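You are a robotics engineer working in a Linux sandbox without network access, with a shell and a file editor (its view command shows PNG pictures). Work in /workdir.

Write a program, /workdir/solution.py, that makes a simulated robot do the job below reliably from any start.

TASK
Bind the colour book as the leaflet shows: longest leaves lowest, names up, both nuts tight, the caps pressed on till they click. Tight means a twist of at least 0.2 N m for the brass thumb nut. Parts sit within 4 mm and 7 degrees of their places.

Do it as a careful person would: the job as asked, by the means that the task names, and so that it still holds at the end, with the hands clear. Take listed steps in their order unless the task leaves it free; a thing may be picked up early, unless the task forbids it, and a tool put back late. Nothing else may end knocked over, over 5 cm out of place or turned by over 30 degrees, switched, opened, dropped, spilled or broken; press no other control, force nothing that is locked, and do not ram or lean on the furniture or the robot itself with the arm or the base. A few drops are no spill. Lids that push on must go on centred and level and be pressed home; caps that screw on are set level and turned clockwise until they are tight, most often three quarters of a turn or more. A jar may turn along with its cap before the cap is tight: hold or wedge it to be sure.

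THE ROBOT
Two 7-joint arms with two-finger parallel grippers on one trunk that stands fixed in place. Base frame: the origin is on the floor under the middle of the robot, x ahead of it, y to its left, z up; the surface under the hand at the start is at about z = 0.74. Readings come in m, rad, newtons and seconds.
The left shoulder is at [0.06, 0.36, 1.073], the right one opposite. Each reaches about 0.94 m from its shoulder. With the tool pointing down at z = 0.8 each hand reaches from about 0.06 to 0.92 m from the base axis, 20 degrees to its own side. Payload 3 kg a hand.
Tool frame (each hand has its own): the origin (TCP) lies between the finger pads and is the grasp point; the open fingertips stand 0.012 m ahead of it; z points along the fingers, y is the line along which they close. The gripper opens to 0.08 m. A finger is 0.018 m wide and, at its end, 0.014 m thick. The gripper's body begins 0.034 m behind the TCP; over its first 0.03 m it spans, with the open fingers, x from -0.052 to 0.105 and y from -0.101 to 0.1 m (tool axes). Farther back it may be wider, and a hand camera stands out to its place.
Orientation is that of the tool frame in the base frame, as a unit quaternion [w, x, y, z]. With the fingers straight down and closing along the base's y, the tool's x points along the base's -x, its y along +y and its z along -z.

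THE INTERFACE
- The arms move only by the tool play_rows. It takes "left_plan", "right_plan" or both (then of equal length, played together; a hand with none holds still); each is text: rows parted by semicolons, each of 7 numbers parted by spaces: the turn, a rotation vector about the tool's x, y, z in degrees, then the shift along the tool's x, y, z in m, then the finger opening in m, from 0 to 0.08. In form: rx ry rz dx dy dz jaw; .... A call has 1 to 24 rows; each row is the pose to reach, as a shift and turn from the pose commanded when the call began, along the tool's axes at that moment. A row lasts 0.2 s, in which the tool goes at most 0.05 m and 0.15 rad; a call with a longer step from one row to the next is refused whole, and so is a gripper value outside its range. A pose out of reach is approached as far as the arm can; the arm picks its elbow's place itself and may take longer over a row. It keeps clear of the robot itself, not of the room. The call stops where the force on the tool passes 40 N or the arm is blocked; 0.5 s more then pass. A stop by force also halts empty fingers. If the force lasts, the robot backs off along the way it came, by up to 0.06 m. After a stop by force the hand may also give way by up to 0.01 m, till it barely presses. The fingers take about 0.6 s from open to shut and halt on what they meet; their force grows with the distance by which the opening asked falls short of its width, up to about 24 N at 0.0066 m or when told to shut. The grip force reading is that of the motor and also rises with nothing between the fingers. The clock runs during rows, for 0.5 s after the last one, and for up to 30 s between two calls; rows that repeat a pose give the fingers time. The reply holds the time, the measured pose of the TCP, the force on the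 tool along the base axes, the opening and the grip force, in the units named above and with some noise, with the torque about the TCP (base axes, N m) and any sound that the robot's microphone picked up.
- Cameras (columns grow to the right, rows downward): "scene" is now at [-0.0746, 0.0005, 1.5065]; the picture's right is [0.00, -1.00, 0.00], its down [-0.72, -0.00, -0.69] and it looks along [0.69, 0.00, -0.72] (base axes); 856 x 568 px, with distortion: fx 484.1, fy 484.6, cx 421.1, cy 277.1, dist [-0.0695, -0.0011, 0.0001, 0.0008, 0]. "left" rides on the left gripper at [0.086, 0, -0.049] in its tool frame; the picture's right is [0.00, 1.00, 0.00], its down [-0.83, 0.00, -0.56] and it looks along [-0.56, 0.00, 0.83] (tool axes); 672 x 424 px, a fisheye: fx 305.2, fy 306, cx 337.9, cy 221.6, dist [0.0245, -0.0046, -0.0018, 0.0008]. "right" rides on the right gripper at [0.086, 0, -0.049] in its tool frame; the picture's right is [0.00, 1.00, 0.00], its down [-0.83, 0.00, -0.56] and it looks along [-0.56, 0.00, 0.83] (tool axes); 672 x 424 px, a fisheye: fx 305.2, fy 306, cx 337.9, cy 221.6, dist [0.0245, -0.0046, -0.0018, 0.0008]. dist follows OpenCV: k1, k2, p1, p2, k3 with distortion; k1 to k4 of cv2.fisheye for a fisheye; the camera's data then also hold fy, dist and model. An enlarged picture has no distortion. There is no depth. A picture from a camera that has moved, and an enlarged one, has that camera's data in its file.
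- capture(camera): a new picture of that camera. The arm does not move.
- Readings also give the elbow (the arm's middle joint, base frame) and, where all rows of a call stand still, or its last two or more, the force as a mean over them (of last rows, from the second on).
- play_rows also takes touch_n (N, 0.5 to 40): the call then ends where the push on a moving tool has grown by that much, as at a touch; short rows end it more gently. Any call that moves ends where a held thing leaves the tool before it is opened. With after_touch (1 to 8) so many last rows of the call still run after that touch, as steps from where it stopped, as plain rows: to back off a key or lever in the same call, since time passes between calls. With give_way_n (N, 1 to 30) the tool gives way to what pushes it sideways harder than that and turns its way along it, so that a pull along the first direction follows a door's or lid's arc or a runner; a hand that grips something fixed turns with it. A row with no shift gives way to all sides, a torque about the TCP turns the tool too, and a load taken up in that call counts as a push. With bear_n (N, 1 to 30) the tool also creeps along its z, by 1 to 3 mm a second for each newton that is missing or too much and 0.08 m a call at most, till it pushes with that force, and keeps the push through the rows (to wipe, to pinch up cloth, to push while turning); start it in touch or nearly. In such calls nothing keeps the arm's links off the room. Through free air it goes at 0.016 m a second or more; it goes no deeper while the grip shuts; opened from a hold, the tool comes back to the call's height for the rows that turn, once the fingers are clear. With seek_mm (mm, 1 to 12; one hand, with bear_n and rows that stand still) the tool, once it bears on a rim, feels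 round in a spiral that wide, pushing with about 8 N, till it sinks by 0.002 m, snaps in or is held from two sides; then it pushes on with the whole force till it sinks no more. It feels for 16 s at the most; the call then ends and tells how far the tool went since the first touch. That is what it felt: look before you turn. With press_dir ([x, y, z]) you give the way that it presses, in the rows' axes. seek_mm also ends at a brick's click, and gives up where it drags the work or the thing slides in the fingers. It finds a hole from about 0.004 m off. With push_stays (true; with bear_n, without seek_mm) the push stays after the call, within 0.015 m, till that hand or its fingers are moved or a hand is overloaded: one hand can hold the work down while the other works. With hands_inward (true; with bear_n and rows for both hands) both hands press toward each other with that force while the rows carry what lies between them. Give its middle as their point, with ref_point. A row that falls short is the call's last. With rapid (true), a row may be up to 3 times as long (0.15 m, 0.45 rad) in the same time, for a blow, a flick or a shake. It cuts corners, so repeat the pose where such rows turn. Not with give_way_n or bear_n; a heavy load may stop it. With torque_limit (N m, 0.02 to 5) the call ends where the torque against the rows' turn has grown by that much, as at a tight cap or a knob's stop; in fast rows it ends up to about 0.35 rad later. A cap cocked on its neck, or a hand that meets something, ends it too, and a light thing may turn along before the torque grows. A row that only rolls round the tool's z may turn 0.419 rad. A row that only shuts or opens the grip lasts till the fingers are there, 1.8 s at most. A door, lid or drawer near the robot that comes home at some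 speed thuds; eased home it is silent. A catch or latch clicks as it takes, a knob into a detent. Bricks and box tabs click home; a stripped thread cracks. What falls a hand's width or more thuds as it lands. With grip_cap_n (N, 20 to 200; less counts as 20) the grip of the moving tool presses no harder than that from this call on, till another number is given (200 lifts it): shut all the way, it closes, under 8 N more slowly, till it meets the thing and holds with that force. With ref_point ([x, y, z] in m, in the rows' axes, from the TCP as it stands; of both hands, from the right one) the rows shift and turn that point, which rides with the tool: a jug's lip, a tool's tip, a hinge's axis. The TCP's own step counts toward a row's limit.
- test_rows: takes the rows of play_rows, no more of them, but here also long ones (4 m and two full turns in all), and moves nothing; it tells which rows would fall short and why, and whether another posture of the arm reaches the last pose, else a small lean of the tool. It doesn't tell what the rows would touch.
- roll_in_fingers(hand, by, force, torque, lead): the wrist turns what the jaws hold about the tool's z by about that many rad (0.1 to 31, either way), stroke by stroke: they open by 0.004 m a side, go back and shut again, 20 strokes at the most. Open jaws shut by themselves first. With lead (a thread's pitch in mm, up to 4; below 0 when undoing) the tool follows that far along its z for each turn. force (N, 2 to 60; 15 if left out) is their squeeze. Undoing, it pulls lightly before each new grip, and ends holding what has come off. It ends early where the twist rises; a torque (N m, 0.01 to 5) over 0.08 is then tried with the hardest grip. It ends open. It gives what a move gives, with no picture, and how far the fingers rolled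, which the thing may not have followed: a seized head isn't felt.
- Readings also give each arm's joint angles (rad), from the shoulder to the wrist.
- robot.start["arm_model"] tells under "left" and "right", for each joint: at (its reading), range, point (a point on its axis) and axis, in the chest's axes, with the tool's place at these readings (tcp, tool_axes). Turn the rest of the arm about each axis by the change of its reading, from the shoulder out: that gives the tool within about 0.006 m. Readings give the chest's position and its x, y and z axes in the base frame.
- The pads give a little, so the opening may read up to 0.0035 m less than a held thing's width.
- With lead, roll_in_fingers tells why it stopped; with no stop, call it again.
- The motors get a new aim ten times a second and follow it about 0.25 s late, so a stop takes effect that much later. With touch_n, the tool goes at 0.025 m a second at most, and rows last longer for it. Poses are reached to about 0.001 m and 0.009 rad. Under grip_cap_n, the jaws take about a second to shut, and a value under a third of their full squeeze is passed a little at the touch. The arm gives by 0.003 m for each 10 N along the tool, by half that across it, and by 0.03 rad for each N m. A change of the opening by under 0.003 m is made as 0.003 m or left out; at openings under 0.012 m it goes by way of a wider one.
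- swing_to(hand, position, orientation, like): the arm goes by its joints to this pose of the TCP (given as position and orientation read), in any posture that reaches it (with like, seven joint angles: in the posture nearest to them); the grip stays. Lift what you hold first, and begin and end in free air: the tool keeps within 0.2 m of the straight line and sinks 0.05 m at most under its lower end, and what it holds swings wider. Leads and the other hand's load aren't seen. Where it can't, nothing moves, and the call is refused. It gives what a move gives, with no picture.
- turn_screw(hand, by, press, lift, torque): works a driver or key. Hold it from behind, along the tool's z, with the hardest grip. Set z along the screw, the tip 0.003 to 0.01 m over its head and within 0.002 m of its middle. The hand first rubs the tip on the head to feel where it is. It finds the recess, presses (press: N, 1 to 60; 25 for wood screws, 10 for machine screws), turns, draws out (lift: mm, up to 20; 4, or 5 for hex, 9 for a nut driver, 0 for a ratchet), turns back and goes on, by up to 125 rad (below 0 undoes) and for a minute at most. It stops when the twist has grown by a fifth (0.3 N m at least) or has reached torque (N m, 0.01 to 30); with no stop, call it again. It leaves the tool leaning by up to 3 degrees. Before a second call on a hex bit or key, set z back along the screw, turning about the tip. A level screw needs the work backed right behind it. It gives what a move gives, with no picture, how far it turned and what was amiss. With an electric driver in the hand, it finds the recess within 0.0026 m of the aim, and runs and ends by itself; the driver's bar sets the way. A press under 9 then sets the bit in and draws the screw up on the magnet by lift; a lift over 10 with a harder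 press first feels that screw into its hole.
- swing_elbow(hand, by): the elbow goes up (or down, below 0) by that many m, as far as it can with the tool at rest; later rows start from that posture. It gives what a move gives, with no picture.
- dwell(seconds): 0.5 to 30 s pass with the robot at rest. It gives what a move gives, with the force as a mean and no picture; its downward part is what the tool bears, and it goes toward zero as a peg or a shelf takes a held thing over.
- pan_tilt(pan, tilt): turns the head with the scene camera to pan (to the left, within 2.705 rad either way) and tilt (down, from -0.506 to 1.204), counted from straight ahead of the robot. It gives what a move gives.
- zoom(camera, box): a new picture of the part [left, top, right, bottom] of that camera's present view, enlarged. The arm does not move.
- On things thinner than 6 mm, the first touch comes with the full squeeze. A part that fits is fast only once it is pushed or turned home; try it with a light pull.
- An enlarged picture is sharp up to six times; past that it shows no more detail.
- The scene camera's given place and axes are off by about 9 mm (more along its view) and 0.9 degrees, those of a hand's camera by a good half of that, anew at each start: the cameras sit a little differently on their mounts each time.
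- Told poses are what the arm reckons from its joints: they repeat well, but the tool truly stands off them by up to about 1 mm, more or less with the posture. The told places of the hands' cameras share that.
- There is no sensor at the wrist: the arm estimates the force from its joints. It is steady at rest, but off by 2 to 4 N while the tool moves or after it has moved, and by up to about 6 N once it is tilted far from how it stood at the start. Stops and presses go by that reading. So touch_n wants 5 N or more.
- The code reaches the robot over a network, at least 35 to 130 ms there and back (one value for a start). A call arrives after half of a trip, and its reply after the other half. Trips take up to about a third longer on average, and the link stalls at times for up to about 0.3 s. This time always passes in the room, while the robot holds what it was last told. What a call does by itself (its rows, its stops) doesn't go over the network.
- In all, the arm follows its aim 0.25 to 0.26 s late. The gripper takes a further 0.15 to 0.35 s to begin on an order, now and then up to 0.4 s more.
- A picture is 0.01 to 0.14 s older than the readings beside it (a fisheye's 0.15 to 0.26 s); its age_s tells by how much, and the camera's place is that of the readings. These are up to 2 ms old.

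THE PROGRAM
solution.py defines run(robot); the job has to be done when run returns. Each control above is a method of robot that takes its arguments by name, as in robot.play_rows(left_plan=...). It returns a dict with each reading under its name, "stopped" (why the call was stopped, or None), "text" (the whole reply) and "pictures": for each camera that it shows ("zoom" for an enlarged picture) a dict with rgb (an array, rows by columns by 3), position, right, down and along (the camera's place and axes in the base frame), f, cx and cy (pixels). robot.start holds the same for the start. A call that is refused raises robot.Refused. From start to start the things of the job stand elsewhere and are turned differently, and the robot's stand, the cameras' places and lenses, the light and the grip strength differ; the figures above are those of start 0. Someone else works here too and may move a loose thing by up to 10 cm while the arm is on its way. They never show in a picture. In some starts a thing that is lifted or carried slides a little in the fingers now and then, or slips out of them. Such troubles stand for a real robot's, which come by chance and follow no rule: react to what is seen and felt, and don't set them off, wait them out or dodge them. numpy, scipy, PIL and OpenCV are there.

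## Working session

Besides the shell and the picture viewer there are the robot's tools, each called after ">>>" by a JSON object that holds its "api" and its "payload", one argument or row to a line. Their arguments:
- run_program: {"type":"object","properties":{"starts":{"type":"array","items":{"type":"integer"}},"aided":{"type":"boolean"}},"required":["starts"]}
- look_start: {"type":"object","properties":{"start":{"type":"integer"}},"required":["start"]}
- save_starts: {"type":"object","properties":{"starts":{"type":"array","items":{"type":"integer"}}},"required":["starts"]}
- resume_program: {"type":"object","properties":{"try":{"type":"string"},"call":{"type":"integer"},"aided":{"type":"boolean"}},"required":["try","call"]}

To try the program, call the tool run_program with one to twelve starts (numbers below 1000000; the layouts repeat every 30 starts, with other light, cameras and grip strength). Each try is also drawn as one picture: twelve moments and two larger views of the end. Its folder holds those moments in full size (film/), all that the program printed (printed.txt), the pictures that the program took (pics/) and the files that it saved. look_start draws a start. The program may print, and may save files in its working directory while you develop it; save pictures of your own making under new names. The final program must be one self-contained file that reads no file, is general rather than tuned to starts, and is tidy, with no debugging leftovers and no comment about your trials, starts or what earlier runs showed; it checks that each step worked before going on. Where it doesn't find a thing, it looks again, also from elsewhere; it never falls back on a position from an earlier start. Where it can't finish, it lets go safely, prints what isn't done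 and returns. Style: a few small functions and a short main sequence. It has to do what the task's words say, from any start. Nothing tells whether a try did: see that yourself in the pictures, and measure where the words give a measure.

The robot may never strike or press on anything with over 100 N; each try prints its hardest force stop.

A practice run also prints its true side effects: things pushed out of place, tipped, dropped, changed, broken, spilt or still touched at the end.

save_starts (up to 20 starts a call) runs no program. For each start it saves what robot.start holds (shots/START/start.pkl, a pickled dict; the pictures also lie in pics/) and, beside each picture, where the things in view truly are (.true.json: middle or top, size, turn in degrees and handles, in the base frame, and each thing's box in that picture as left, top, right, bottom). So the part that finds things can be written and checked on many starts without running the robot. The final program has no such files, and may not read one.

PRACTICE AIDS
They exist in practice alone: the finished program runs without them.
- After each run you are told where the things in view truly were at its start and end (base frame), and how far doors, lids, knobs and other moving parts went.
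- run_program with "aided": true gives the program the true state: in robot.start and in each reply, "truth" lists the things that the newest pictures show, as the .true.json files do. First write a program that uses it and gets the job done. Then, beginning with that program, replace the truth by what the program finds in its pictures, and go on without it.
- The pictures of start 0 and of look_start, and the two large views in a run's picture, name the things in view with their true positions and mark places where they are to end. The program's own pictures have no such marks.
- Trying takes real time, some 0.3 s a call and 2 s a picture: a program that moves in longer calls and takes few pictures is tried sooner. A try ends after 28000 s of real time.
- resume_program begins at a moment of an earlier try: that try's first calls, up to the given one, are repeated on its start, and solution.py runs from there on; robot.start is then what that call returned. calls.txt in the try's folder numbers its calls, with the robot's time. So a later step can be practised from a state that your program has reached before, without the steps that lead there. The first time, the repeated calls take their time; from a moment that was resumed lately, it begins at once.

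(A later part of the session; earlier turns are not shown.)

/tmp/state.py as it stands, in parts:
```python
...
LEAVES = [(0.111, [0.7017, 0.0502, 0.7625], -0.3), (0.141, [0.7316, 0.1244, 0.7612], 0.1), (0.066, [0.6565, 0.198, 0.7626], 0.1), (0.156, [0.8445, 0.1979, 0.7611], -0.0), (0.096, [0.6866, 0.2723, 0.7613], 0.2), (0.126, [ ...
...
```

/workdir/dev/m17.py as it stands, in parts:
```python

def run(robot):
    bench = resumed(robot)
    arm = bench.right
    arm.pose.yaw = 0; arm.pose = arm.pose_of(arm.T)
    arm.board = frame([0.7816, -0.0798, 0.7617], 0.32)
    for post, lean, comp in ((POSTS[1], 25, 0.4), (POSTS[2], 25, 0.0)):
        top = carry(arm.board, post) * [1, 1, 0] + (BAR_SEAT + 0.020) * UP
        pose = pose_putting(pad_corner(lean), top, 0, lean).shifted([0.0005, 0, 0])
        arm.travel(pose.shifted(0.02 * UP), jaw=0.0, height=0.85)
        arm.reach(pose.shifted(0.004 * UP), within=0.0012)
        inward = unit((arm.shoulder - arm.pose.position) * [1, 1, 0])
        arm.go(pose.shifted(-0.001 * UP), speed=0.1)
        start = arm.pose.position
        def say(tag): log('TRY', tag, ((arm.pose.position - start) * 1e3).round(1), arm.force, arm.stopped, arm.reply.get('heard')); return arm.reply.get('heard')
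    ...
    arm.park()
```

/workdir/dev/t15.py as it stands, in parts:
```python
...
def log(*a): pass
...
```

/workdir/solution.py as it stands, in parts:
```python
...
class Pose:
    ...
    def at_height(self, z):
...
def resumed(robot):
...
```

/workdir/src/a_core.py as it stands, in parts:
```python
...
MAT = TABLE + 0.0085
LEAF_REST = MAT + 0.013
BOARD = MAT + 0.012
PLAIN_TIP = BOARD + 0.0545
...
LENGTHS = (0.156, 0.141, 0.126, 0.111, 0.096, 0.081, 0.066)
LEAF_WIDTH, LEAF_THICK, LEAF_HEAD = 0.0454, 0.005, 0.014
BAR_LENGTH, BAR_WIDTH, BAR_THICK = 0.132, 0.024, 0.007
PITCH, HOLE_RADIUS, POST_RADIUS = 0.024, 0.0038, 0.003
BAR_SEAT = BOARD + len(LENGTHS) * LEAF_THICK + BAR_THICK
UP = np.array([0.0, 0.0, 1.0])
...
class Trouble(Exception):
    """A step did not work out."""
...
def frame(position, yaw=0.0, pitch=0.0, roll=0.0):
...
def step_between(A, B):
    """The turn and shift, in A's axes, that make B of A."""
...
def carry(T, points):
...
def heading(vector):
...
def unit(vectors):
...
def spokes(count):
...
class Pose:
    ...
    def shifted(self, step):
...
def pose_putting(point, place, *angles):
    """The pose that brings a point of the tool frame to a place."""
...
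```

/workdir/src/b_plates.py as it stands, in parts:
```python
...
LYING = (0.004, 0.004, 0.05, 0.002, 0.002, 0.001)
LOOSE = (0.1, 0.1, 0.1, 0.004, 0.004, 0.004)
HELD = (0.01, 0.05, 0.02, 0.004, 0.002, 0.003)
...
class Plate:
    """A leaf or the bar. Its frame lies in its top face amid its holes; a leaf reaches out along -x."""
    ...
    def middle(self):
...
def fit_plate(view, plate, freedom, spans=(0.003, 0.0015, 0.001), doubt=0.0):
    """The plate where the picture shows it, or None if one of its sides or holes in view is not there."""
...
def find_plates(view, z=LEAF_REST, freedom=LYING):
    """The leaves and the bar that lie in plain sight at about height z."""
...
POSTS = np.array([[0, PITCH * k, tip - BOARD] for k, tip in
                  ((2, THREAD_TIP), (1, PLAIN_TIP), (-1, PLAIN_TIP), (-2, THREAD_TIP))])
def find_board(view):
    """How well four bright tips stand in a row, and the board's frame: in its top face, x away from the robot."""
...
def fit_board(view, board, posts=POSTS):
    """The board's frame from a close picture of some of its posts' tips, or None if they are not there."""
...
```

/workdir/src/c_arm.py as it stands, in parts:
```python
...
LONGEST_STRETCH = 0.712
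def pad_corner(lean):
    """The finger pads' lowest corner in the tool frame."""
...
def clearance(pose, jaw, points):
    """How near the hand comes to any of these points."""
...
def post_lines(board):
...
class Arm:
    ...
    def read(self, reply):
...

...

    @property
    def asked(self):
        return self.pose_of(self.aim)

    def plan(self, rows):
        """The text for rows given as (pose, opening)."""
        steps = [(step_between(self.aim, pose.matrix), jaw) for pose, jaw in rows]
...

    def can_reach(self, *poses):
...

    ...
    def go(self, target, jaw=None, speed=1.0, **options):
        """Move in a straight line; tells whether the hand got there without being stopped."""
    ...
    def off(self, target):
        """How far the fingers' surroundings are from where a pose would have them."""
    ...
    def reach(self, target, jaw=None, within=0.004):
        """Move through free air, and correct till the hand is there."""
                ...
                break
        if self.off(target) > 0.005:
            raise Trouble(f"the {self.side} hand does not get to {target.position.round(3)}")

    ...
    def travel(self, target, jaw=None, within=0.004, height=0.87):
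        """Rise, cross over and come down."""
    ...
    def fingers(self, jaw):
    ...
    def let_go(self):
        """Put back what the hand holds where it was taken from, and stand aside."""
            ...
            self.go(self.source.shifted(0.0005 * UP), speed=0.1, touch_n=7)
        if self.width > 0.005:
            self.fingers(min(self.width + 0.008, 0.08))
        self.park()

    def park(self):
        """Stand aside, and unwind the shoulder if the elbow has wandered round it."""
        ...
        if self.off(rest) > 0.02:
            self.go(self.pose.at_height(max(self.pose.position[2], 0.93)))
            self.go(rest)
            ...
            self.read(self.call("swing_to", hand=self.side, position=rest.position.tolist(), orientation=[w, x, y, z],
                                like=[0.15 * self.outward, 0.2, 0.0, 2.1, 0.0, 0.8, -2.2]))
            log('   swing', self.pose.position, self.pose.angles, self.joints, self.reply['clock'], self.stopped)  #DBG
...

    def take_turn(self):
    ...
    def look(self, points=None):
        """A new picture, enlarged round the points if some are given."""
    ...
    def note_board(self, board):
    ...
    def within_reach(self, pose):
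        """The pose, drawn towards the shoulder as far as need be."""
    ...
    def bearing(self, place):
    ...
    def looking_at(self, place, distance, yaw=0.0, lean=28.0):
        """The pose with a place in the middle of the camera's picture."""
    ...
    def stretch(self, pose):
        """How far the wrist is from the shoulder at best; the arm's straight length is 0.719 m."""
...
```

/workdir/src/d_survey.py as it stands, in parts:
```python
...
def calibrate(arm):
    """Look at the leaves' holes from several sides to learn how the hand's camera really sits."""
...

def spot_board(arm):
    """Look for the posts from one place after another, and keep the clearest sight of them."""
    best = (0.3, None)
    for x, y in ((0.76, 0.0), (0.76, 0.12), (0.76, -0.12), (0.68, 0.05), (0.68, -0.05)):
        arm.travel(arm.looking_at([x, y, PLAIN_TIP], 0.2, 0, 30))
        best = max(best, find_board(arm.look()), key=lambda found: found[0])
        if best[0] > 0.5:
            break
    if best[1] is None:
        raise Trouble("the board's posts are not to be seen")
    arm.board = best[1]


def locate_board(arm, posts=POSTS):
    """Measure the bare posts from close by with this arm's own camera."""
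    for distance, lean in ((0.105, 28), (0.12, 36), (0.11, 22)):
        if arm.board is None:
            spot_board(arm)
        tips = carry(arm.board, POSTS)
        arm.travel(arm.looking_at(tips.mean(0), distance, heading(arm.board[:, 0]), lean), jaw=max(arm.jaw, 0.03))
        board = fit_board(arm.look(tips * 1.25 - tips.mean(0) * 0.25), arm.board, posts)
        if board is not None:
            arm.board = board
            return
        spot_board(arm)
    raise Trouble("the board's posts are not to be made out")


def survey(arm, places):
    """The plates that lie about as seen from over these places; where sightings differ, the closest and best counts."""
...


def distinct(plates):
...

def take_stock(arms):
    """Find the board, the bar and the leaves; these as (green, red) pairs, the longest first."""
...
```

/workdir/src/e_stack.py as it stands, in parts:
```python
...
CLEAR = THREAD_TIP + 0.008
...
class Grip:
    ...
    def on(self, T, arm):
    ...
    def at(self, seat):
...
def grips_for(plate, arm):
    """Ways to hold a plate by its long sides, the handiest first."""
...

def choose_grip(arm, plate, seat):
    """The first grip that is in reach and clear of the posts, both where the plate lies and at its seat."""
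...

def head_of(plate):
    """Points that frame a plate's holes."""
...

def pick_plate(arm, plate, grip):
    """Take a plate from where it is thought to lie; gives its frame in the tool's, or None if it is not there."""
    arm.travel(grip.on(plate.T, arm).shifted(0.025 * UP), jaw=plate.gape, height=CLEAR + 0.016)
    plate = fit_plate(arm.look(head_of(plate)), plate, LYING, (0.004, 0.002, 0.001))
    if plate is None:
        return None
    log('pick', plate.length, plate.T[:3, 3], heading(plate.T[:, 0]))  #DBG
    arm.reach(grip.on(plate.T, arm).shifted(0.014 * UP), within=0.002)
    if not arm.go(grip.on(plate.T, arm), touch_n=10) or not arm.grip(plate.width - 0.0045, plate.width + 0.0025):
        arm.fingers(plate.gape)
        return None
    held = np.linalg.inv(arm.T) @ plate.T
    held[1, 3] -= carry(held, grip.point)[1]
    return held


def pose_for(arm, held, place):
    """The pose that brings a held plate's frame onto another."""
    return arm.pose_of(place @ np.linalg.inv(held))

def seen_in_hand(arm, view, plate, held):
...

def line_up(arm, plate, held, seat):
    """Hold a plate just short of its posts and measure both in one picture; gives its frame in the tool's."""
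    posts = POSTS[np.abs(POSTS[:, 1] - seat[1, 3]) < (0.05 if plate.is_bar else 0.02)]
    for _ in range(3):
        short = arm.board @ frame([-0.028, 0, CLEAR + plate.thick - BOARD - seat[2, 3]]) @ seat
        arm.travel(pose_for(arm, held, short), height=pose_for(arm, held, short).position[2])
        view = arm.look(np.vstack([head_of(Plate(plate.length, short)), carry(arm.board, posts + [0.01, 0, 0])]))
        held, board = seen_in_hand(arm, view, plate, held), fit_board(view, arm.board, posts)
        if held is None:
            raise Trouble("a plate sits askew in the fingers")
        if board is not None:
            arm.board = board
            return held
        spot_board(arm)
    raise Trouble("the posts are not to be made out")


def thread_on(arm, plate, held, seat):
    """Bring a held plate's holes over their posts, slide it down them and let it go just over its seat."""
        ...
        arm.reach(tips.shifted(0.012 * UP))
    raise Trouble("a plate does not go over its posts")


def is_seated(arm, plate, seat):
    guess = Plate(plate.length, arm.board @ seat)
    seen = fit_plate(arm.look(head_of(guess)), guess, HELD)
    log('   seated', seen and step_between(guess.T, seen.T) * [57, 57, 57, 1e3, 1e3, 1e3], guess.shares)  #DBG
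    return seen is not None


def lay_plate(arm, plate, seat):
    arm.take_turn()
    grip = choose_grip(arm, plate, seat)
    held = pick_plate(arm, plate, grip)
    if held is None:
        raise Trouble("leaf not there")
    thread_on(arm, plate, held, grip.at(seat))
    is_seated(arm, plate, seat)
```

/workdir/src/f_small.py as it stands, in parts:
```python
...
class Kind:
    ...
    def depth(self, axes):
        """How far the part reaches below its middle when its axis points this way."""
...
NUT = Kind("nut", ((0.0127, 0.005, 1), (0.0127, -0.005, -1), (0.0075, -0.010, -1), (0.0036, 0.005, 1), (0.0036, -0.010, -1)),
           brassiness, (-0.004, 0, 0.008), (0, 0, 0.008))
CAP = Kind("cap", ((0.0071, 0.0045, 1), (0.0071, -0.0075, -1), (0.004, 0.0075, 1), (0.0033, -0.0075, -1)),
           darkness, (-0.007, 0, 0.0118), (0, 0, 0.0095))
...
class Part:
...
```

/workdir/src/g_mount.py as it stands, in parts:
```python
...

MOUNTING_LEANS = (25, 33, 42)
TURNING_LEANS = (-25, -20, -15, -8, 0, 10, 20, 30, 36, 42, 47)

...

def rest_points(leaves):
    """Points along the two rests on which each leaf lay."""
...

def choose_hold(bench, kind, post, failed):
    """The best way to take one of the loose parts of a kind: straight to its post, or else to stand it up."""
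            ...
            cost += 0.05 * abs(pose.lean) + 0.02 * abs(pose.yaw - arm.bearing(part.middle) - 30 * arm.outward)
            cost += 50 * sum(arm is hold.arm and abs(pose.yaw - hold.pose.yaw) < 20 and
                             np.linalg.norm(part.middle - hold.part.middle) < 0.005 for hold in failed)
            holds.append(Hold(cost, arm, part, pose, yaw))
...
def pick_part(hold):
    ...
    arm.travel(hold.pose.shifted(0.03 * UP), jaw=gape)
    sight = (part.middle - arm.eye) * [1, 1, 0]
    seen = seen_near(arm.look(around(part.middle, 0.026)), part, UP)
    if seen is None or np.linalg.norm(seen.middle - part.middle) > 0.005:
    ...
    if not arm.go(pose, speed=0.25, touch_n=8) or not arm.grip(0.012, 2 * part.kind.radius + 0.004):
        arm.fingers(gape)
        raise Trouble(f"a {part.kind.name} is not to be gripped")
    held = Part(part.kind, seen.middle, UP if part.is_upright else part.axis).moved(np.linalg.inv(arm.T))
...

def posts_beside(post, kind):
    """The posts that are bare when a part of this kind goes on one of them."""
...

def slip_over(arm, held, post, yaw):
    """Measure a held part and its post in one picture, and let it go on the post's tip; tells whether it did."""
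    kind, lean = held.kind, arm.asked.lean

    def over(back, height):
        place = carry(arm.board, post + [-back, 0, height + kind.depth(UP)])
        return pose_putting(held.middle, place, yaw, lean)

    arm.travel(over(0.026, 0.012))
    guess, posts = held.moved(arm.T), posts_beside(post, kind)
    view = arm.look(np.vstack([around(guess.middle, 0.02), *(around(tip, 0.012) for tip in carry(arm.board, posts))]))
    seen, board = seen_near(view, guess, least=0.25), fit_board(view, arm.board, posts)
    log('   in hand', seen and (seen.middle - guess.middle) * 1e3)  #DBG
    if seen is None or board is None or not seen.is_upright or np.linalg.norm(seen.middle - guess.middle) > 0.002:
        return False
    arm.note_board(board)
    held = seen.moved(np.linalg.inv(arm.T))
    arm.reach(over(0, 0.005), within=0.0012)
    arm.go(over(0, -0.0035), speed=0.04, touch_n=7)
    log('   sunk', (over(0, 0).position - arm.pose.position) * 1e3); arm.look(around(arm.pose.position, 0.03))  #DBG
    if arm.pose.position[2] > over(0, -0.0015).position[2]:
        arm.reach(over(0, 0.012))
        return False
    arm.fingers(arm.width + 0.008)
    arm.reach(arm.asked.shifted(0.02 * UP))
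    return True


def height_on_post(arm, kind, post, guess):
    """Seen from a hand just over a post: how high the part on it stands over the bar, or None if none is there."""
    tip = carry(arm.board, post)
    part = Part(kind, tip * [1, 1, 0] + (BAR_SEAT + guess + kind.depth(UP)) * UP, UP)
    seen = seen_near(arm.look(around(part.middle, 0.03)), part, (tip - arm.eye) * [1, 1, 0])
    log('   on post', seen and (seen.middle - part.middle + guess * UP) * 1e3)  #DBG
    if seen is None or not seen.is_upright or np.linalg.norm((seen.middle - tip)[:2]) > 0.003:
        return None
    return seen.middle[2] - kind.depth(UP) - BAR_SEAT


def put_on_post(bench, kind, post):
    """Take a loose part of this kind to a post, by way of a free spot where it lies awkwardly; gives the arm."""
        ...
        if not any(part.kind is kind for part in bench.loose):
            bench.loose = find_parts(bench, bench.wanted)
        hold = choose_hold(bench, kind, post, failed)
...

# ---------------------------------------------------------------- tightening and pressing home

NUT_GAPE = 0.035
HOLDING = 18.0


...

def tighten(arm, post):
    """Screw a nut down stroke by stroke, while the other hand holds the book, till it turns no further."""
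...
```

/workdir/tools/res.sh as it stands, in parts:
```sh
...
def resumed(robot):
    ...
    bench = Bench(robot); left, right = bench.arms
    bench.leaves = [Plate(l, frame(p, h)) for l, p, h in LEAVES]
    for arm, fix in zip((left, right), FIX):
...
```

```bash
cd /workdir; python3 - <<'E'
def sub(p, a, b):
    s=open(p).read(); assert s.count(a)==1,(p,a,s.count(a)); open(p,'w').write(s.replace(a,b))
def cut(p, a, b, new):
    s=open(p).read(); i=s.index(a); j=s.index(b,i) if b else len(s); open(p,'w').write(s[:i]+new+s[j:])

sub('src/c_arm.py','like=[0.15 * self.outward, 0.2','like=[0.15, 0.2')

# ---- survey
p='src/d_survey.py'
cut(p,'def spot_board','def survey','''def spot_board(arm):
    """Look for the posts from one place after another; gives the board's frame by the clearest sight of them."""
    best = (0.3, None)
    for x, y in ((0.76, 0.0), (0.76, 0.12), (0.76, -0.12), (0.68, 0.05), (0.68, -0.05)):
        arm.travel(arm.looking_at([x, y, PLAIN_TIP], 0.2, 0, 30))
        best = max(best, find_board(arm.look()), key=lambda found: found[0])
        if best[0] > 0.5:
            break
    if best[1] is None:
        raise Trouble("the board's posts are not to be seen")
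    return best[1]


def locate_board(arm, posts=POSTS):
    """Measure the tips of some posts from close by with this arm's own camera."""
    arm.take_turn()
    for attempt, (distance, lean) in enumerate(((0.105, 28), (0.12, 36), (0.11, 22), (0.105, 28))):
        guess = spot_board(arm) if arm.board is None or attempt > 1 else arm.board
        tips = carry(guess, POSTS)
        arm.travel(arm.looking_at(tips.mean(0), distance, heading(guess[:, 0]), lean), jaw=max(arm.jaw, 0.03))
        board = fit_board(arm.look(tips * 1.25 - tips.mean(0) * 0.25), guess, posts)
        if board is not None:
            arm.note_board(board)
            return
    raise Trouble("the board's posts are not to be made out")


''')
cut(p,'def take_stock',None,'''def take_stock(bench, again):
    """Get to know the cameras and the board, and find the leaves as (green, red) pairs, the longest first."""
    plates = []
    for back, sides in ((0.10, (0.15, 0.29)), (0.17, (0.05, 0.22, 0.38)), (0.02, (0.12, 0.25, 0.38))):
        for arm in bench.arms:
            arm.take_turn()
            if not arm.fix.any():
                calibrate(arm)
            if arm.board is None:
                locate_board(arm)
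            x, y = arm.board[:2, 3]
            plates = distinct(survey(arm, [(x - back, y + arm.outward * side) for side in sides]) + plates)
        bench.pairs = [sorted((p for p in plates if p.length == length), key=lambda p: p.redness) for length in LENGTHS]
        if all(len(pair) == 2 for pair in bench.pairs):
            bench.rests = [Plate(leaf.length, leaf.T) for pair in bench.pairs for leaf in pair]
            return
    raise Trouble("not all of the leaves are to be seen")
''')

# ---- stack
p='src/e_stack.py'
cut(p,'def pick_plate','def pose_for','''def pick_plate(arm, plate, grip):
    """Look at a plate once more and take it; gives its frame in the tool's."""
    arm.travel(grip.on(plate.T, arm).shifted(0.025 * UP), jaw=plate.gape, height=CLEAR + 0.016)
    seen = fit_plate(arm.look(head_of(plate)), plate, LYING, (0.004, 0.002, 0.001))
    if seen is None:
        raise Trouble(f"{plate.name} is no longer where it was")
    log('pick', plate.length, seen.T[:3, 3], heading(seen.T[:, 0]))  #DBG
    pose = grip.on(seen.T, arm)
    arm.reach(pose.shifted(0.014 * UP), within=0.002)
    if not arm.go(pose, touch_n=10):
        arm.go(arm.asked.shifted(0.001 * UP))
    if arm.off(pose) > 0.007 or not arm.grip(plate.width - 0.0045, plate.width + 0.0025):
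        raise Trouble(f"{plate.name} is not to be gripped")
    held = np.linalg.inv(arm.T) @ seen.T
    held[1, 3] -= carry(held, grip.point)[1]
    return held


''')
cut(p,'def line_up','def thread_on','''def line_up(arm, plate, held, seat):
    """Hold a plate just short of its posts and measure both in one picture; gives its frame in the tool's."""
    posts = POSTS[np.abs(POSTS[:, 1] - seat[1, 3]) < (0.05 if plate.is_bar else 0.02)]
    for back in (0.028, 0.036, 0.044):
        short = arm.board @ frame([-back, 0, CLEAR + plate.thick - BOARD - seat[2, 3]]) @ seat
        arm.travel(pose_for(arm, held, short), height=pose_for(arm, held, short).position[2])
        view = arm.look(np.vstack([head_of(Plate(plate.length, short)), carry(arm.board, posts + [0.01, 0, 0])]))
        seen, board = seen_in_hand(arm, view, plate, held), fit_board(view, arm.board, posts)
        if seen is not None and board is not None:
            arm.note_board(board)
            return seen
    raise Trouble(f"{plate.name} and its posts are not to be made out")


''')
sub(p,'raise Trouble("a plate does not go over its posts")','raise Trouble(f"{plate.name} does not go over its posts")')
cut(p,'def is_seated',None,'''def is_seated(arm, plate, seat):
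    """Whether the hand's camera sees a plate lie flat on its seat."""
    guess = Plate(plate.length, arm.board @ seat)
    seen = fit_plate(arm.look(head_of(guess)), guess, HELD, doubt=0.15)
    log('   seated', seen and step_between(guess.T, seen.T) * [57, 57, 57, 1e3, 1e3, 1e3], guess.shares)  #DBG
    return seen is not None and abs(step_between(guess.T, seen.T)[5]) < 0.55 * plate.thick


def seek_plate(bench, plate):
    """Look for a plate round where it was and then all over the tray, where it may lie on anything."""
    board = bench.left.board
    spots = [carry(board, [x, y, 0]) for x in (-0.17, -0.03) for y in np.linspace(-0.36, 0.36, 7)]
    for spot in [plate.middle] + sorted(spots, key=lambda spot: np.linalg.norm(spot - plate.middle)):
        arm = bench.arm_for(spot)
        arm.take_turn()
        arm.travel(arm.within_reach(arm.looking_at(spot, 0.22)), jaw=0.08)
        view = arm.look()
        for seen in (seen for z in (LEAF_REST, MAT + plate.thick) for seen in find_plates(view, z, LOOSE)):
            on_posts = np.linalg.norm((seen.T[:3, 3] - board[:3, 3])[:2]) < 0.045 and abs(seen.T[0, 3] - board[0, 3]) < 0.004
            if bench.is_like(seen, plate) and not on_posts:
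                arm.travel(arm.within_reach(arm.looking_at(seen.middle, 0.15, lean=10.0)))
                seen = fit_plate(arm.look(), seen, LOOSE, (0.005, 0.003, 0.0015, 0.001), doubt=0.15)
                log('sought', plate.name, seen and (seen.T[:3, 3], Rotation.from_matrix(seen.T[:3, :3]).as_euler("ZYX", degrees=True)))  #DBG
                if seen is not None:
                    return seen.T
    raise Trouble(f"{plate.name} is not to be found")


def lay_plate(bench, plate, seat, again):
    """Take a plate with the nearer arm and put it on its posts."""
    if again:
        arm = bench.arm_for(carry(bench.left.board, seat[:3, 3]))
        locate_board(arm)
        if is_seated(arm, plate, seat):
            return
    if again or plate.is_bar:
        plate.T = seek_plate(bench, plate)
    arm = bench.arm_for(plate.middle) if plate.is_bar or again else bench.arms[plate.middle[1] < bench.left.board[1, 3]]
    arm.take_turn()
    grip = choose_grip(arm, plate, seat)
    thread_on(arm, plate, pick_plate(arm, plate, grip), grip.at(seat))
    if not is_seated(arm, plate, seat):
        raise Trouble(f"{plate.name} is not seen on its seat")
''')
sub('src/b_plates.py','''    @property
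    def thick(self):''','''    @property
    def name(self):
        return "the bar" if self.is_bar else f"a leaf of {self.length * 1000:.0f} mm"

    @property
    def thick(self):''')
E
sed -n 1,60p src/e_stack.py >/dev/null
```

```text
(no output)
```

```bash
cd /workdir; python3 - <<'E'
def sub(p, a, b):
    s=open(p).read(); assert s.count(a)==1,(p,a,s.count(a)); open(p,'w').write(s.replace(a,b))
def cut(p, a, b, new):
    s=open(p).read(); i=s.index(a); j=s.index(b,i) if b else len(s); open(p,'w').write(s[:i]+new+s[j:])

p='src/e_stack.py'
cut(p,'def choose_grip','def head_of','''def choose_grip(bench, plate, seat):
    """The first arm and grip that are in reach and clear of the posts, both where the plate lies and at its seat."""
    def room(way):
        arm, grip = way
        poses = [grip.on(T, arm) for T in (plate.T, arm.board @ grip.at(seat))]
        gaps = [clearance(pose, plate.gape, post_lines(arm.board)) - 0.009 for pose in poses]
        return min(0, *gaps, *(LONGEST_STRETCH - arm.stretch(pose) for pose in poses))
    way = max(((arm, grip) for arm in bench.nearest(plate.middle) for grip in grips_for(plate, arm)), key=room)  #DBG
    log('grip', way[0].side, way[1].point, way[1].lean, way[1].tip, round(room(way), 4))  #DBG
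    return max(((arm, grip) for arm in bench.nearest(plate.middle) for grip in grips_for(plate, arm)), key=room)


''')
sub(p,"board = bench.left.board\n","board = bench.board\n")
sub(p,"arm = bench.arm_for(spot)\n","arm = bench.nearest(spot)[0]\n")
cut(p,'def lay_plate',None,'''def lay_plate(bench, plate, seat, again):
    """Take a plate to its seat, which is given in the board's frame."""
    log('PLATE', plate.name, seat[:3, 3], again)  #DBG
    if again:
        arm = bench.nearest((bench.board @ seat)[:3, 3])[0]
        locate_board(arm)
        if is_seated(arm, plate, seat):
            return
    if again or plate.is_bar:
        plate.T = seek_plate(bench, plate)
    arm, grip = choose_grip(bench, plate, seat)
    arm.take_turn()
    thread_on(arm, plate, pick_plate(arm, plate, grip), grip.at(seat))
    if not is_seated(arm, plate, seat):
        raise Trouble(f"{plate.name} is not seen on its seat")
''')

p='src/g_mount.py'
sub(p,'def choose_hold(bench, kind, post, failed):','def choose_hold(bench, kind, post):')
sub(p,'''            cost += 50 * sum(arm is hold.arm and abs(pose.yaw - hold.pose.yaw) < 20 and
                             np.linalg.norm(part.middle - hold.part.middle) < 0.005 for hold in failed)''',
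'''            cost += 50 * sum(arm is hold.arm and abs(pose.yaw - hold.pose.yaw) < 20 and
                             np.linalg.norm(part.middle - hold.part.middle) < 0.005 for hold in bench.tried)''')
sub(p,'''    sight = (part.middle - arm.eye) * [1, 1, 0]
''','')
sub(p,'''        arm.fingers(gape)
        raise Trouble(f"a {part.kind.name} is not to be gripped")''','''        raise Trouble(f"a {part.kind.name} is not to be gripped")''')
cut(p,'def posts_beside','# ---------------------------------------------------------------- tightening','''def slip_over(arm, held, post, yaw):
    """Measure a held part and its post in one picture, and let it go over the post's tip; tells whether it did."""
    kind, lean, posts = held.kind, arm.asked.lean, POSTS[POSTS[:, 1] * post[1] > 0]

    def over(offset):
        return pose_putting(held.middle, carry(arm.board, post + offset + kind.depth(UP) * UP), yaw, lean)

    arm.travel(over([-0.026, 0, 0.012]))
    guess = held.moved(arm.T)
    view = arm.look(np.vstack([around(guess.middle, 0.02), *(around(tip, 0.012) for tip in carry(arm.board, posts))]))
    seen, board = seen_near(view, guess, UP, least=0.3, sway=0), fit_board(view, arm.board, posts)
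    log('   in hand', seen and (seen.middle - guess.middle) * 1e3)  #DBG
    if board is None:
        raise Trouble("the board is no longer where it was")
    arm.note_board(board)
    if seen is None or np.linalg.norm(seen.middle - guess.middle) > 0.003:
        return False
    held = seen.moved(np.linalg.inv(arm.T))
    for aside in (np.zeros(3), *0.0012 * spokes(6)[[0, 3, 1, 4, 2, 5]]):
        arm.reach(over(aside + 0.004 * UP), within=0.001)
        arm.go(over(aside - 0.0035 * UP), speed=0.04, touch_n=7)
        log('   sunk', (over(0).position - arm.pose.position) * 1e3)  #DBG
        if arm.pose.position[2] < over(-0.0018 * UP).position[2]:
            arm.fingers(arm.width + 0.008)
            arm.reach(arm.asked.shifted(0.02 * UP))
            return True
        arm.go(over(aside + 0.004 * UP), speed=0.1)
    return False


def height_on_post(arm, kind, post):
    """How high over the bar a part of this kind stands on a post, or None if there is none."""
    tip = carry(arm.board, post)
    pose = pose_putting(kind.mount_point, tip + 0.025 * UP, heading(arm.board[:, 0]), 22.0)
    arm.travel(arm.within_reach(pose), jaw=NUT_GAPE, height=0.855)
    part = Part(kind, tip * [1, 1, 0] + (BAR_SEAT + 0.004 + kind.depth(UP)) * UP, UP)
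    seen = seen_near(arm.look(around(part.middle, 0.03)), part, (tip - arm.eye) * [1, 1, 0], least=0.5, sway=0)
    log('   on post', seen and (seen.middle - part.middle + 0.004 * UP) * 1e3)  #DBG
    if seen is None or np.linalg.norm((seen.middle - tip)[:2]) > 0.003:
        return None
    return seen.middle[2] - kind.depth(UP) - BAR_SEAT


def put_on_post(bench, kind, post, again):
    """Take a loose part of this kind to a post, by way of a free spot where it lies awkwardly."""
    log('MOUNT', kind.name, post, again)  #DBG
    if again:
        arm, bench.loose = bench.nearest(carry(bench.board, post))[0], []
        locate_board(arm, POSTS[1:3] if kind is NUT else POSTS[::3])
        if height_on_post(arm, kind, post) is not None:
            return
    for _ in range(7):
        if not any(part.kind is kind for part in bench.loose):
            bench.loose = find_parts(bench, [kind] * bench.wanted.count(kind))
        hold = choose_hold(bench, kind, post)
        bench.loose.remove(hold.part)
        bench.tried.append(hold)
        held = pick_part(hold)
        if hold.yaw is not None and slip_over(hold.arm, held, post, hold.yaw):
            if height_on_post(hold.arm, kind, post) is None:
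                break
            return
        part = examine(hold.arm, kind, set_down(bench, hold.arm, held) + 0.008 * UP)
        bench.loose += [part] if part else []
    raise Trouble(f"a {kind.name} does not go on its post")


''')
sub(p,'NUT_GAPE = 0.035\nHOLDING','HOLDING')
sub(p,'MOUNTING_LEANS = (25, 33, 42)\n','NUT_GAPE = 0.035\nMOUNTING_LEANS = (25, 33, 42)\n')
cut(p,'def tighten',None,'''def tighten(bench, post, again):
    """Screw a nut down stroke by stroke, while the other hand holds the book, till it turns no further."""
    arm = bench.left if post[1] > 0 else bench.right
    log('TIGHTEN', arm.side)  #DBG
    locate_board(arm, POSTS[1:3])
    touch_book(arm.partner, post)
    bear_down(arm.partner, 2.5)
    stroke = stroke_for(arm, post)
    middle = stroke[len(stroke) // 2]
    arm.travel(middle.shifted(0.025 * UP), jaw=NUT_GAPE, within=0.0015)
    stroke = [pose for pose in stroke if arm.can_reach(middle, pose)]
    if len(stroke) < 4 or not arm.go(middle, speed=0.2, touch_n=8):
        raise Trouble("the fingers do not get round a nut")
    log('stroke', stroke[0].angles, stroke[-1].angles, len(stroke))  #DBG
    spare = 0 if len(stroke) == 13 else max(len(stroke) - 7, 0)
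    stroke, widths, tight = stroke[spare // 2:][:len(stroke) - spare], [], False
    while not tight and len(widths) < 200:
        bear_down(arm.partner, 7)
        tight = turn_nut(arm, stroke, widths)
        pull = (arm.pose.position - arm.asked.position) * [1, 1, 0]
        stroke = [pose.shifted(0.5 * (pull - np.clip(pull, -0.001, 0.001))) for pose in stroke]
    arm.fingers(NUT_GAPE)
    arm.park()
    arm.partner.let_go()
    locate_board(arm, POSTS[1:3])
    height = height_on_post(arm, NUT, post)
    if not tight or height is None or height > 0.003:
        raise Trouble("a nut is not down on the bar")


def press_home(bench, post, again):
    """Push a cap down with shut finger tips till it clicks; it takes only while upright, so they stay over the post."""
    arm = bench.nearest(carry(bench.board, post))[0]
    log('PRESS', arm.side)  #DBG
    locate_board(arm, POSTS[::3])
    top = carry(arm.board, post + [0.0005, 0, 0.008])
    poses = [pose_putting(pad_corner(lean), top, arm.bearing(top), lean) for lean in (15, 25, 33)]
    pose = min(poses, key=lambda pose: max(arm.stretch(pose), LONGEST_STRETCH - 0.005))
    arm.travel(pose.shifted(0.005 * UP), jaw=0.0, within=0.001)
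    arm.sounds = ""
    arm.go(pose.shifted(-0.002 * UP), speed=0.1)
    start, inward = arm.pose.position, unit((arm.shoulder - top) * [1, 1, 0])
    for step in range(36):
        if "snap" in arm.sounds or "click" in arm.sounds or arm.stopped or arm.pose.position[2] < start[2] - 0.005:
            break
        deeper = 0.0018 * (0.2 * inward - UP) * (arm.force[2] < 34)
        rocking = 0.001 * spokes(6)[step // 2 % 6] * (step > 20)
        arm.go(arm.asked.shifted(deeper + 0.6 * (start + rocking - arm.pose.position) * [1, 1, 0]), speed=0.1)
        log('X', step, ((arm.pose.position - start) * 1e3).round(1), arm.force, arm.sounds)  #DBG
    arm.go(pose.shifted(0.02 * UP), speed=0.3)
    if "snap" not in arm.sounds and "click" not in arm.sounds:
        raise Trouble("a cap does not click")
''')
sub(p,'rest_points(leaves):','rest_points(leaves):')

open('src/h_bench.py','w').write('''

# ---------------------------------------------------------------- the job

class Bench:
    """The two arms and what is known of the loose things on the table."""

    def __init__(self, robot):
        self.left, self.right = self.arms = Arm(robot, "left"), Arm(robot, "right")
        self.left.partner, self.right.partner = self.right, self.left
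        self.pairs, self.rests = [], []
        self.loose, self.tried, self.wanted = [], [], [NUT, NUT, CAP, CAP]

    @property
    def board(self):
        return self.left.board

    def nearest(self, place):
        return sorted(self.arms, key=lambda arm: np.linalg.norm(place - arm.shoulder))

    def is_like(self, seen, plate):
        """Whether a plate in a picture has the length and the colour of one that was seen before."""
        twins = [leaf for pair in self.pairs for leaf in pair if leaf.length == plate.length] or [plate]
        return seen.length == plate.length and plate is min(twins, key=lambda leaf: abs(leaf.redness - seen.redness))

    def obstacles(self, but=None):
        return np.vstack([book_points(self.board), leaflet_points(self.board), rest_points(self.rests),
                          *(part.hull for part in self.loose if part is not but)])

    def free_spot(self):
        """Between the rests of a long leaf, where both arms reach best."""
        spots = [carry(leaf.T, [0.004 - leaf.length / 2, 0, 0]) * [1, 1, 0] + MAT * UP
                 for leaf in self.rests if leaf.length >= LENGTHS[2]]
        spots = [spot for spot in spots if all(np.linalg.norm(spot - part.middle) > 0.05 for part in self.loose)]
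        return min(spots, key=lambda spot: np.linalg.norm(spot - self.left.shoulder) / 2
                   + np.linalg.norm(spot - self.right.shoulder))

    def stand_clear(self):
        for arm in sorted(self.arms, key=lambda arm: arm.width < 0.005):
            try:
                arm.let_go()
            except Trouble as trouble:
                print(f"While the {arm.side} hand stands clear: {trouble}.")

    def persist(self, step, *arguments):
        """Do a step; after trouble, let go and have the step look at things afresh."""
        for attempt in range(5):
            try:
                return step(self, *arguments, again=attempt > 0)
            except Trouble as trouble:
                print(f"Trouble: {trouble}.")
                log('TROUBLE', trouble)  #DBG
                self.stand_clear()
        raise Trouble("five attempts have failed")


def stack_leaves(bench):
    bench.persist(take_stock)
    for level, pair in enumerate(bench.pairs, 1):
        for leaf, side in zip(pair, (1, -1)):
            bench.persist(lay_plate, leaf, frame([0, side * 1.5 * PITCH, level * LEAF_THICK]))


def lay_bar(bench):
    in_front = bench.board @ frame([-LENGTHS[0] - 0.04, 0, 0])
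    bench.persist(lay_plate, Plate(BAR_LENGTH, in_front), frame([0, 0, BAR_SEAT - BOARD]))


def screw_nuts_on(bench):
    for post in POSTS[[3, 0]]:
        bench.persist(put_on_post, NUT, post)
        bench.wanted.remove(NUT)
    for post in POSTS[[0, 3]]:
        bench.persist(tighten, post)


def press_caps_on(bench):
    for post in POSTS[[2, 1]]:
        bench.persist(put_on_post, CAP, post)
        bench.wanted.remove(CAP)
        bench.persist(press_home, post)
''')
open('src/i_main.py','w').write('''

def run(robot):
    bench, stages = Bench(robot), [stack_leaves, lay_bar, screw_nuts_on, press_caps_on]
    try:
        while stages:
            stages[0](bench)
            stages.pop(0)
        print("The book is bound.")
    except Trouble as trouble:
        print(f"Not done, as {trouble}:", ", ".join(stage.__name__.replace("_", " ") for stage in stages))
    bench.stand_clear()
''')
sub('tools/res.sh','bench.leaves = [Plate(l, frame(p, h)) for l, p, h in LEAVES]','bench.rests = [Plate(l, frame(p, h)) for l, p, h in LEAVES]')
E
grep -n "bench.leaves\|rest_points" src/*.py
```

```text
src/g_mount.py:23:def rest_points(leaves):
src/h_bench.py:27:        return np.vstack([book_points(self.board), leaflet_points(self.board), rest_points(self.rests),
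```

```bash
cd /workdir; python3 - <<'E'
def sub(p, a, b):
    s=open(p).read(); assert s.count(a)==1,(p,a,s.count(a)); open(p,'w').write(s.replace(a,b))
sub('src/g_mount.py','find_parts(bench, [kind] * bench.wanted.count(kind))','find_parts(bench, bench.wanted)')
sub('src/g_mount.py','post + [0.0005, 0, 0.008]','post + [0.0005, 0, 0.0065]')
sub('src/c_arm.py','''        if self.width > 0.005:
            self.fingers(min(self.width + 0.008, 0.08))''','''        if self.jaw < self.width - 0.005:
            self.fingers(self.width + 0.007)''')
sub('src/c_arm.py','self.go(self.pose.at_height(max(self.pose.position[2], 0.93)))','self.reach(self.pose.at_height(max(self.pose.position[2], 0.93)), within=0.015)')
sub('src/c_arm.py','''        if self.off(target) > 0.005:
            raise''','''        if self.off(target) > max(within, 0.005):
            raise''')
sub('src/d_survey.py','''        if all(len(pair) == 2 for pair in bench.pairs):
''','''        bench.bar = next((plate for plate in plates if plate.is_bar), None)
        if bench.bar and all(len(pair) == 2 for pair in bench.pairs):
''')
sub('src/d_survey.py','and find the leaves as (green, red) pairs, the longest first.','and find the bar and the leaves: (green, red), the longest first.')
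sub('src/d_survey.py','not all of the leaves are to be seen','not all of the leaves and the bar are to be seen')
sub('src/e_stack.py','''            return
    if again or plate.is_bar:
        plate.T''','''            return
        plate.T''')
sub('src/h_bench.py','self.pairs, self.rests = [], []','self.pairs, self.bar, self.rests = [], None, []')
sub('src/h_bench.py','''    in_front = bench.board @ frame([-LENGTHS[0] - 0.04, 0, 0])
    bench.persist(lay_plate, Plate(BAR_LENGTH, in_front), frame''','''    bench.persist(lay_plate, bench.bar, frame''')
E
cat > dev/m18.py <<'E'


def run(robot):
    bench = resumed(robot)
    try:
        screw_nuts_on(bench)
        press_caps_on(bench)
    except Trouble as t:
        print('FAILED', t)
    bench.stand_clear()
E
tools/res.sh 015_start2 dev/m18.py; grep -n "^BOARD0\|^FIX" solution.py; tail -2 runs/017_start2/calls.txt
cat > dev/m19.py <<'E'


def run(robot):
    bench = resumed(robot)
    bench.wanted = [CAP, CAP]
    press_caps_on(bench)
    bench.stand_clear()
E
```

```text
1599:FIX = [[-0.0006736970912698113, 0.0022985986248765322, 0.007880161572754398, 0.0015798000000000001, 0.0008219, -0.007651600000000001], [0.009065240134858547, 6.806784082777885e-05, 0.0016388641676226754, -0.0013675999999999998, 0.0029447, -0.0059960000000000005]]
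1600:BOARD0 = [0.8361, 0.0725, 0.7613] , 0.08
307 482.5 s play_rows
308 483.5 s play_rows
```

>>> {"api": "resume_program", "payload": {
  "try": "017_start2",
  "call": 306
}}

```text
start 2: the program ran to its end; ended at 1701 s after 780 calls; force stops 0; side effects: none; picture: runs/047_start2/film.png
truly, at the start (base frame, m): clay shade leaf middle [0.846, 0.422, 0.759], turned -90.0 degrees; sage shade leaf middle [0.703, 0.422, 0.759], turned -90.0 degrees; pine shade leaf middle [0.831, 0.348, 0.759], turned -90.0 degrees; mist shade leaf middle [0.688, 0.348, 0.759], turned -90.0 degrees; peach shade leaf middle [0.869, 0.274, 0.759], turned -90.0 degrees; brick shade leaf middle [0.726, 0.274, 0.759], turned -90.0 degrees; moss shade leaf middle [0.854, 0.2, 0.759], turned -90.0 degrees; amber shade leaf middle [0.711, 0.2, 0.759], turned -90.0 degrees; willow shade leaf middle [0.868, -0.06, 0.759], turned -90.0 degrees; ivy shade leaf middle [0.725, -0.06, 0.759], turned -90.0 degrees; rust shade leaf middle [0.831, -0.134, 0.759], turned -90.0 degrees; shell shade leaf middle [0.688, -0.134, 0.759], turned -90.0 degrees; fern shade leaf middle [0.846, -0.208, 0.759], turned -90.0 degrees; apricot shade leaf middle [0.703, -0.208, 0.759], turned -90.0 degrees; clamp bar middle [0.638, 0.07, 0.76], turned -90.0 degrees; brass thumb nut middle [0.86, -0.339, 0.751], turned 54.0 degrees
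truly, at the end (base frame, m): clay shade leaf middle [0.784, 0.017, 0.773], turned -96.0 degrees; sage shade leaf middle [0.805, 0.087, 0.783], turned -95.0 degrees; pine shade leaf middle [0.776, 0.09, 0.763], turned -95.0 degrees; mist shade leaf middle [0.821, 0.085, 0.793], turned -95.0 degrees; peach shade leaf middle [0.807, 0.015, 0.788], turned -96.0 degrees; brick shade leaf middle [0.777, 0.017, 0.768], turned -95.0 degrees; moss shade leaf middle [0.798, 0.087, 0.778], turned -95.0 degrees; amber shade leaf middle [0.792, 0.016, 0.778], turned -96.0 degrees; willow shade leaf middle [0.813, 0.086, 0.788], turned -95.0 degrees; ivy shade leaf middle [0.783, 0.088, 0.768], turned -95.0 degrees; rust shade leaf middle [0.769, 0.018, 0.763], turned -95.0 degrees; shell shade leaf middle [0.814, 0.014, 0.793], turned -96.0 degrees; fern shade leaf middle [0.791, 0.088, 0.773], turned -95.0 degrees; apricot shade leaf middle [0.799, 0.015, 0.783], turned -96.0 degrees; clamp bar middle [0.836, 0.048, 0.799], turned -96.0 degrees; brass thumb nut middle [0.841, 0.096, 0.81], turned -157.0 degrees
Trouble: the board's posts are not to be made out.
Trouble: the board's posts are not to be made out.
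Trouble: the board's posts are not to be made out.
Trouble: the board's posts are not to be made out.
Trouble: the board's posts are not to be made out.
FAILED five attempts have failed
```

```bash
cd /workdir; cat runs/047_start2/printed.txt; grep -a -E 'MOUNT|TIGHTEN|PRESS|TROUBLE|^hold|in hand|sunk|on post|^stroke|SHORT|set down|likely' runs/047_start2/log.txt | tr -s ' ' | cut -c1-170 | head -70
```

```text
Trouble: the board's posts are not to be made out.
Trouble: the board's posts are not to be made out.
Trouble: the board's posts are not to be made out.
Trouble: the board's posts are not to be made out.
Trouble: the board's posts are not to be made out.
FAILED five attempts have failed
MOUNT nut [ 0. -0.048 0.0565] False
likely nut 2.38(0.663,-0.374) 1.82(0.852,-0.338) 1.19(1.068,-0.375) 0.85(0.544,-0.151) 0.72(1.030,-0.076) 0.62(0.544,-0.291) 0.58(0.556,-0.372)
likely cap 1.96(0.700,-0.369) 1.63(0.651,-0.312) 1.00(1.033,-0.286) 0.88(0.875,-0.333) 0.67(0.842,-0.333) 0.44(1.033,-0.322) 0.44(1.039,-0.338)
hold right nut [ 0.6617 -0.3761 0.7512] 3.6 [-33. 25. 0.] 8.837679600266327 [-0.004 0. 0.008]
 in hand [ 0.3364 -0.1049 0. ]
 sunk [-0.2385 0.2949 3.3962]
 on post [-0.0025 -0.0662 7.5212]
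MOUNT nut [0. 0.048 0.0565] False
hold right nut [ 0.8585 -0.3405 0.7536] 86.4 [-111. -8. 0.] None [0.0001 0. 0.0088]
set down [ 0.715 -0.0589 0.7485] [-245.312 36. 0. ] 0
hold left nut [ 0.7167 -0.0574 0.7602] 2.0 [36. 25. 0.] 0.2904667859086234 [-0.004 0. 0.008]
 in hand [-0.1584 -0.679 0. ]
 sunk [-0.3907 -0.0882 3.3077]
 on post [-0.0041 -0.2911 5.8691]
TIGHTEN left
stroke [138.2818 -20. 0. ] [ 90.2818 -20. 0. ] 7
 on post [-0.0214 -0.6859 -0.4727]
TIGHTEN right
stroke [-98.1768 -48. 0. ] [-138.1768 -48. 0. ] 6
TROUBLE the board's posts are not to be made out
TIGHTEN right
TROUBLE the board's posts are not to be made out
TIGHTEN right
TROUBLE the board's posts are not to be made out
TIGHTEN right
TROUBLE the board's posts are not to be made out
TIGHTEN right
TROUBLE the board's posts are not to be made out
```

```bash
cd /workdir; grep -a -E 'TIGHTEN|^X|fit_board|^board' runs/047_start2/log.txt | sed -n '/TIGHTEN left/,$p' | tr -s ' ' | awk 'NR<8 || (NR>140)' | cut -c1-100 | awk 'NR<50 || NR%4==0' | head -100; grep -a -c '^X' runs/047_start2/log.txt
```

```text
TIGHTEN left
fit_board [0.833 0.0712 0.7607] 0.28 96 0.98
X 16 0.0246 0.2 [-0.2 0.1 0.1] [-1.7 -0.6 18.2]
X 32 0.0246 0.14 [-0.4 0.2 0. ] [-1.4 0. 18. ]
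X 48 0.0246 0.17 [-0.7 0.3 -0.2] [-1.9 -0.9 18.2]
X 16 0.0246 0.24 [-0.4 -0.1 0.2] [-2.2 -1.1 18.4]
X 32 0.0246 0.17 [-0.7 -0.1 0.2] [-2.3 -1.2 18.7]
X 16 0.0246 0.1 [-0.2 0.4 0.4] [-2. -2. 18.]
X 32 0.0246 0.23 [-0.4 0.3 0.3] [-2. -2.2 17.6]
X 48 0.0246 0.0 [-0.8 0.4 0.3] [-1.4 -1. 17.4]
X 16 0.0246 0.11 [-0.3 0.3 0.3] [-2.6 -2. 18.1]
X 32 0.0246 0.14 [-0.6 0.2 0.3] [-2.5 -2.5 18.2]
X 48 0.0246 0.21 [-1. 0.2 0.3] [-2.7 -2.1 18.3]
X 16 0.0246 0.39 [-0.2 0.2 -0.1] [-2.2 -2.1 18.1]
X 32 0.0246 0.51 [-0.4 -0.1 -0.1] [-1.5 -1.6 17.7]
X 48 0.0246 0.61 [-0.1 -0.8 -0.3] [-2. -2. 17.9]
X 16 0.0257 0.57 [ 0.9 -0.5 -0.5] [-1.9 -2. 18.2]
fit_board [0.8333 0.071 0.7605] -0.12 96 0.98
TIGHTEN right
fit_board [0.8321 0.0703 0.7614] -0.18 96 0.98
X 16 0.0246 -0.12 [ 0.8 -0.3 -0.6] [-0.7 -0.6 16.7]
X 32 0.0246 -0.03 [ 0.5 -1. -0.4] [-0.8 -0.8 16.5]
X 48 0.0246 0.24 [ 0.4 -1.2 -0.4] [-1.5 -0.1 16.7]
X 16 0.0246 -0.06 [ 0.7 0.7 -0.1] [-1. -0.7 16.4]
X 32 0.0246 -0.14 [ 0.6 -0.3 -0.3] [-0.7 -0.7 16.2]
X 48 0.0246 0.31 [ 0.7 -0.7 -0.3] [-1.7 -0.3 16.9]
X 16 0.0251 -0.2 [ 0.6 0.6 -0.3] [-1.5 -0.7 16.7]
X 32 0.0251 0.1 [ 1. -0.5 -0.5] [-0.4 -1.1 15.7]
X 48 0.0251 0.01 [ 1. -1. -0.5] [-1.8 -0.9 16.8]
X 16 0.0251 -0.25 [ 0.7 1.3 -0.2] [-0.7 -1.2 16.6]
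X 32 0.0251 -0.15 [ 1.2 -0.4 -0.3] [-1.1 -1.1 16.7]
X 48 0.0251 0.02 [ 1.4 -1.2 -0.3] [-1.8 -0.7 17.7]
X 16 0.0251 -0.09 [-0.1 0.9 -1.1] [-0.7 -2.1 15.5]
X 32 0.0251 -0.05 [ 0.8 -0.5 -1.3] [-1.4 -1.6 15.9]
X 48 0.0248 0.57 [ 0.9 -1.3 -1.2] [-0.3 -2.2 15.8]
X 16 0.0251 -0.19 [0.2 1. 0.1] [ 0.4 -4.3 14.4]
X 32 0.0251 0.03 [ 0.8 -0.6 0. ] [ 0.5 -5.3 14.4]
X 48 0.0251 0.06 [ 1.2 -1.2 -0.1] [-0.6 -4.1 14.7]
X 16 0.0251 -0.05 [0.5 1.8 0.1] [ 1.5 -5.2 14.7]
X 32 0.0251 0.05 [ 0.7 -1.1 0. ] [ 1.2 -4.7 15. ]
X 48 0.0251 0.25 [ 1.2 -1.7 -0.1] [ 0.5 -4.5 15.8]
X 16 0.0251 -0.01 [ 0.1 1.2 -1.2] [ 1.6 -5.9 13.8]
X 32 0.0251 0.07 [ 0.4 -1.1 -1.1] [ 0.1 -4.8 14.1]
X 48 0.0251 0.28 [ 0.7 -1.8 -0.3] [ 0.2 -4.8 14.2]
X 16 0.0251 -0.06 [-0. 1.3 -0.6] [ 0.9 -4.1 12.6]
X 32 0.0251 0.11 [ 0.6 -0.9 -0.5] [ 1. -4.6 12.8]
X 48 0.0248 0.46 [ 0.3 -2.6 -0.3] [ 0.6 -3. 13.5]
X 16 0.0251 0.06 [0.4 1.4 0. ] [ 0.9 -4.4 12. ]
X 32 0.0251 0.12 [ 0.9 -1. -0.3] [ 0.3 -3.7 12.3]
X 32 0.0251 -0.2 [ 0.8 -1.7 -0.7] [-1. -0.3 17.9]
X 48 0.0248 0.38 [ 0.9 -2.6 -0.3] [-0.8 -0.9 19.5]
X 16 0.0251 -0.15 [ 0.2 1.7 -1. ] [ 0.6 -3.2 17.9]
X 32 0.0248 0.08 [ 1. -0.6 0. ] [-1.1 -2.7 19. ]
X 48 0.0248 0.41 [ 0.9 -1.8 -0.5] [ 0.1 -2.5 18.4]
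X 16 0.0248 -0.1 [0.1 1.3 0.3] [ 0. -4.5 18.5]
X 32 0.0251 0.16 [ 0.9 -0.4 -0.3] [-0.1 -4.6 18.8]
X 48 0.0246 0.1 [ 1.5 -1.6 0.8] [ 0.7 -3.7 16.4]
X 16 0.0248 0.02 [-0.1 0.9 -0.2] [ 1. -3.6 16.5]
X 32 0.0248 0.05 [ 0.8 -0.6 -0.4] [ 1.4 -3.4 16.7]
X 48 0.0246 -0.02 [ 1.7 -0.9 0.5] [ 2.9 -3.5 16.2]
X 16 0.0246 -0.06 [0.5 1.2 0.3] [-0.8 -3.2 16.1]
X 32 0.0248 -0.17 [ 0.7 -1.1 0. ] [-0.2 -3.4 15.7]
X 48 0.0248 0.53 [ 0.4 -2.2 -0.4] [-0.4 -3.2 15.2]
X 16 0.0246 -0.21 [ 0.2 1.9 -0.1] [-0.6 -3.1 16. ]
X 32 0.0246 0.0 [ 0.9 -0.8 -0.4] [-3. -2. 16.3]
X 48 0.0248 0.32 [ 1.3 -3. 0.4] [ 0.9 -1.7 12.6]
X 16 0.0246 -0.21 [0.7 0.8 0.5] [-2.6 -4.2 15.1]
fit_board [0.84 0.0729 0.7621] 1.07 96 0.5
board 0.35687974
board 0.33273384
board 0.45298454
fit_board [0.8389 0.0726 0.762 ] -2.68 96 0.48
board 0.38443753
board 0.38979173
fit_board [ 0.7365 -0.0156 0.7603] 5.17 96 0.55
board 0.30998325
board 0.466831
board 0.36976972
TIGHTEN right
board 0.40163255
fit_board [ 0.7341 -0.0149 0.7605] 15.27 96 0.59
board 0.37323892
fit_board [0.8239 0.0697 0.7616] -3.83 96 0.53
board 0.33672908
board 0.33996782
board 0.4468834
251
```

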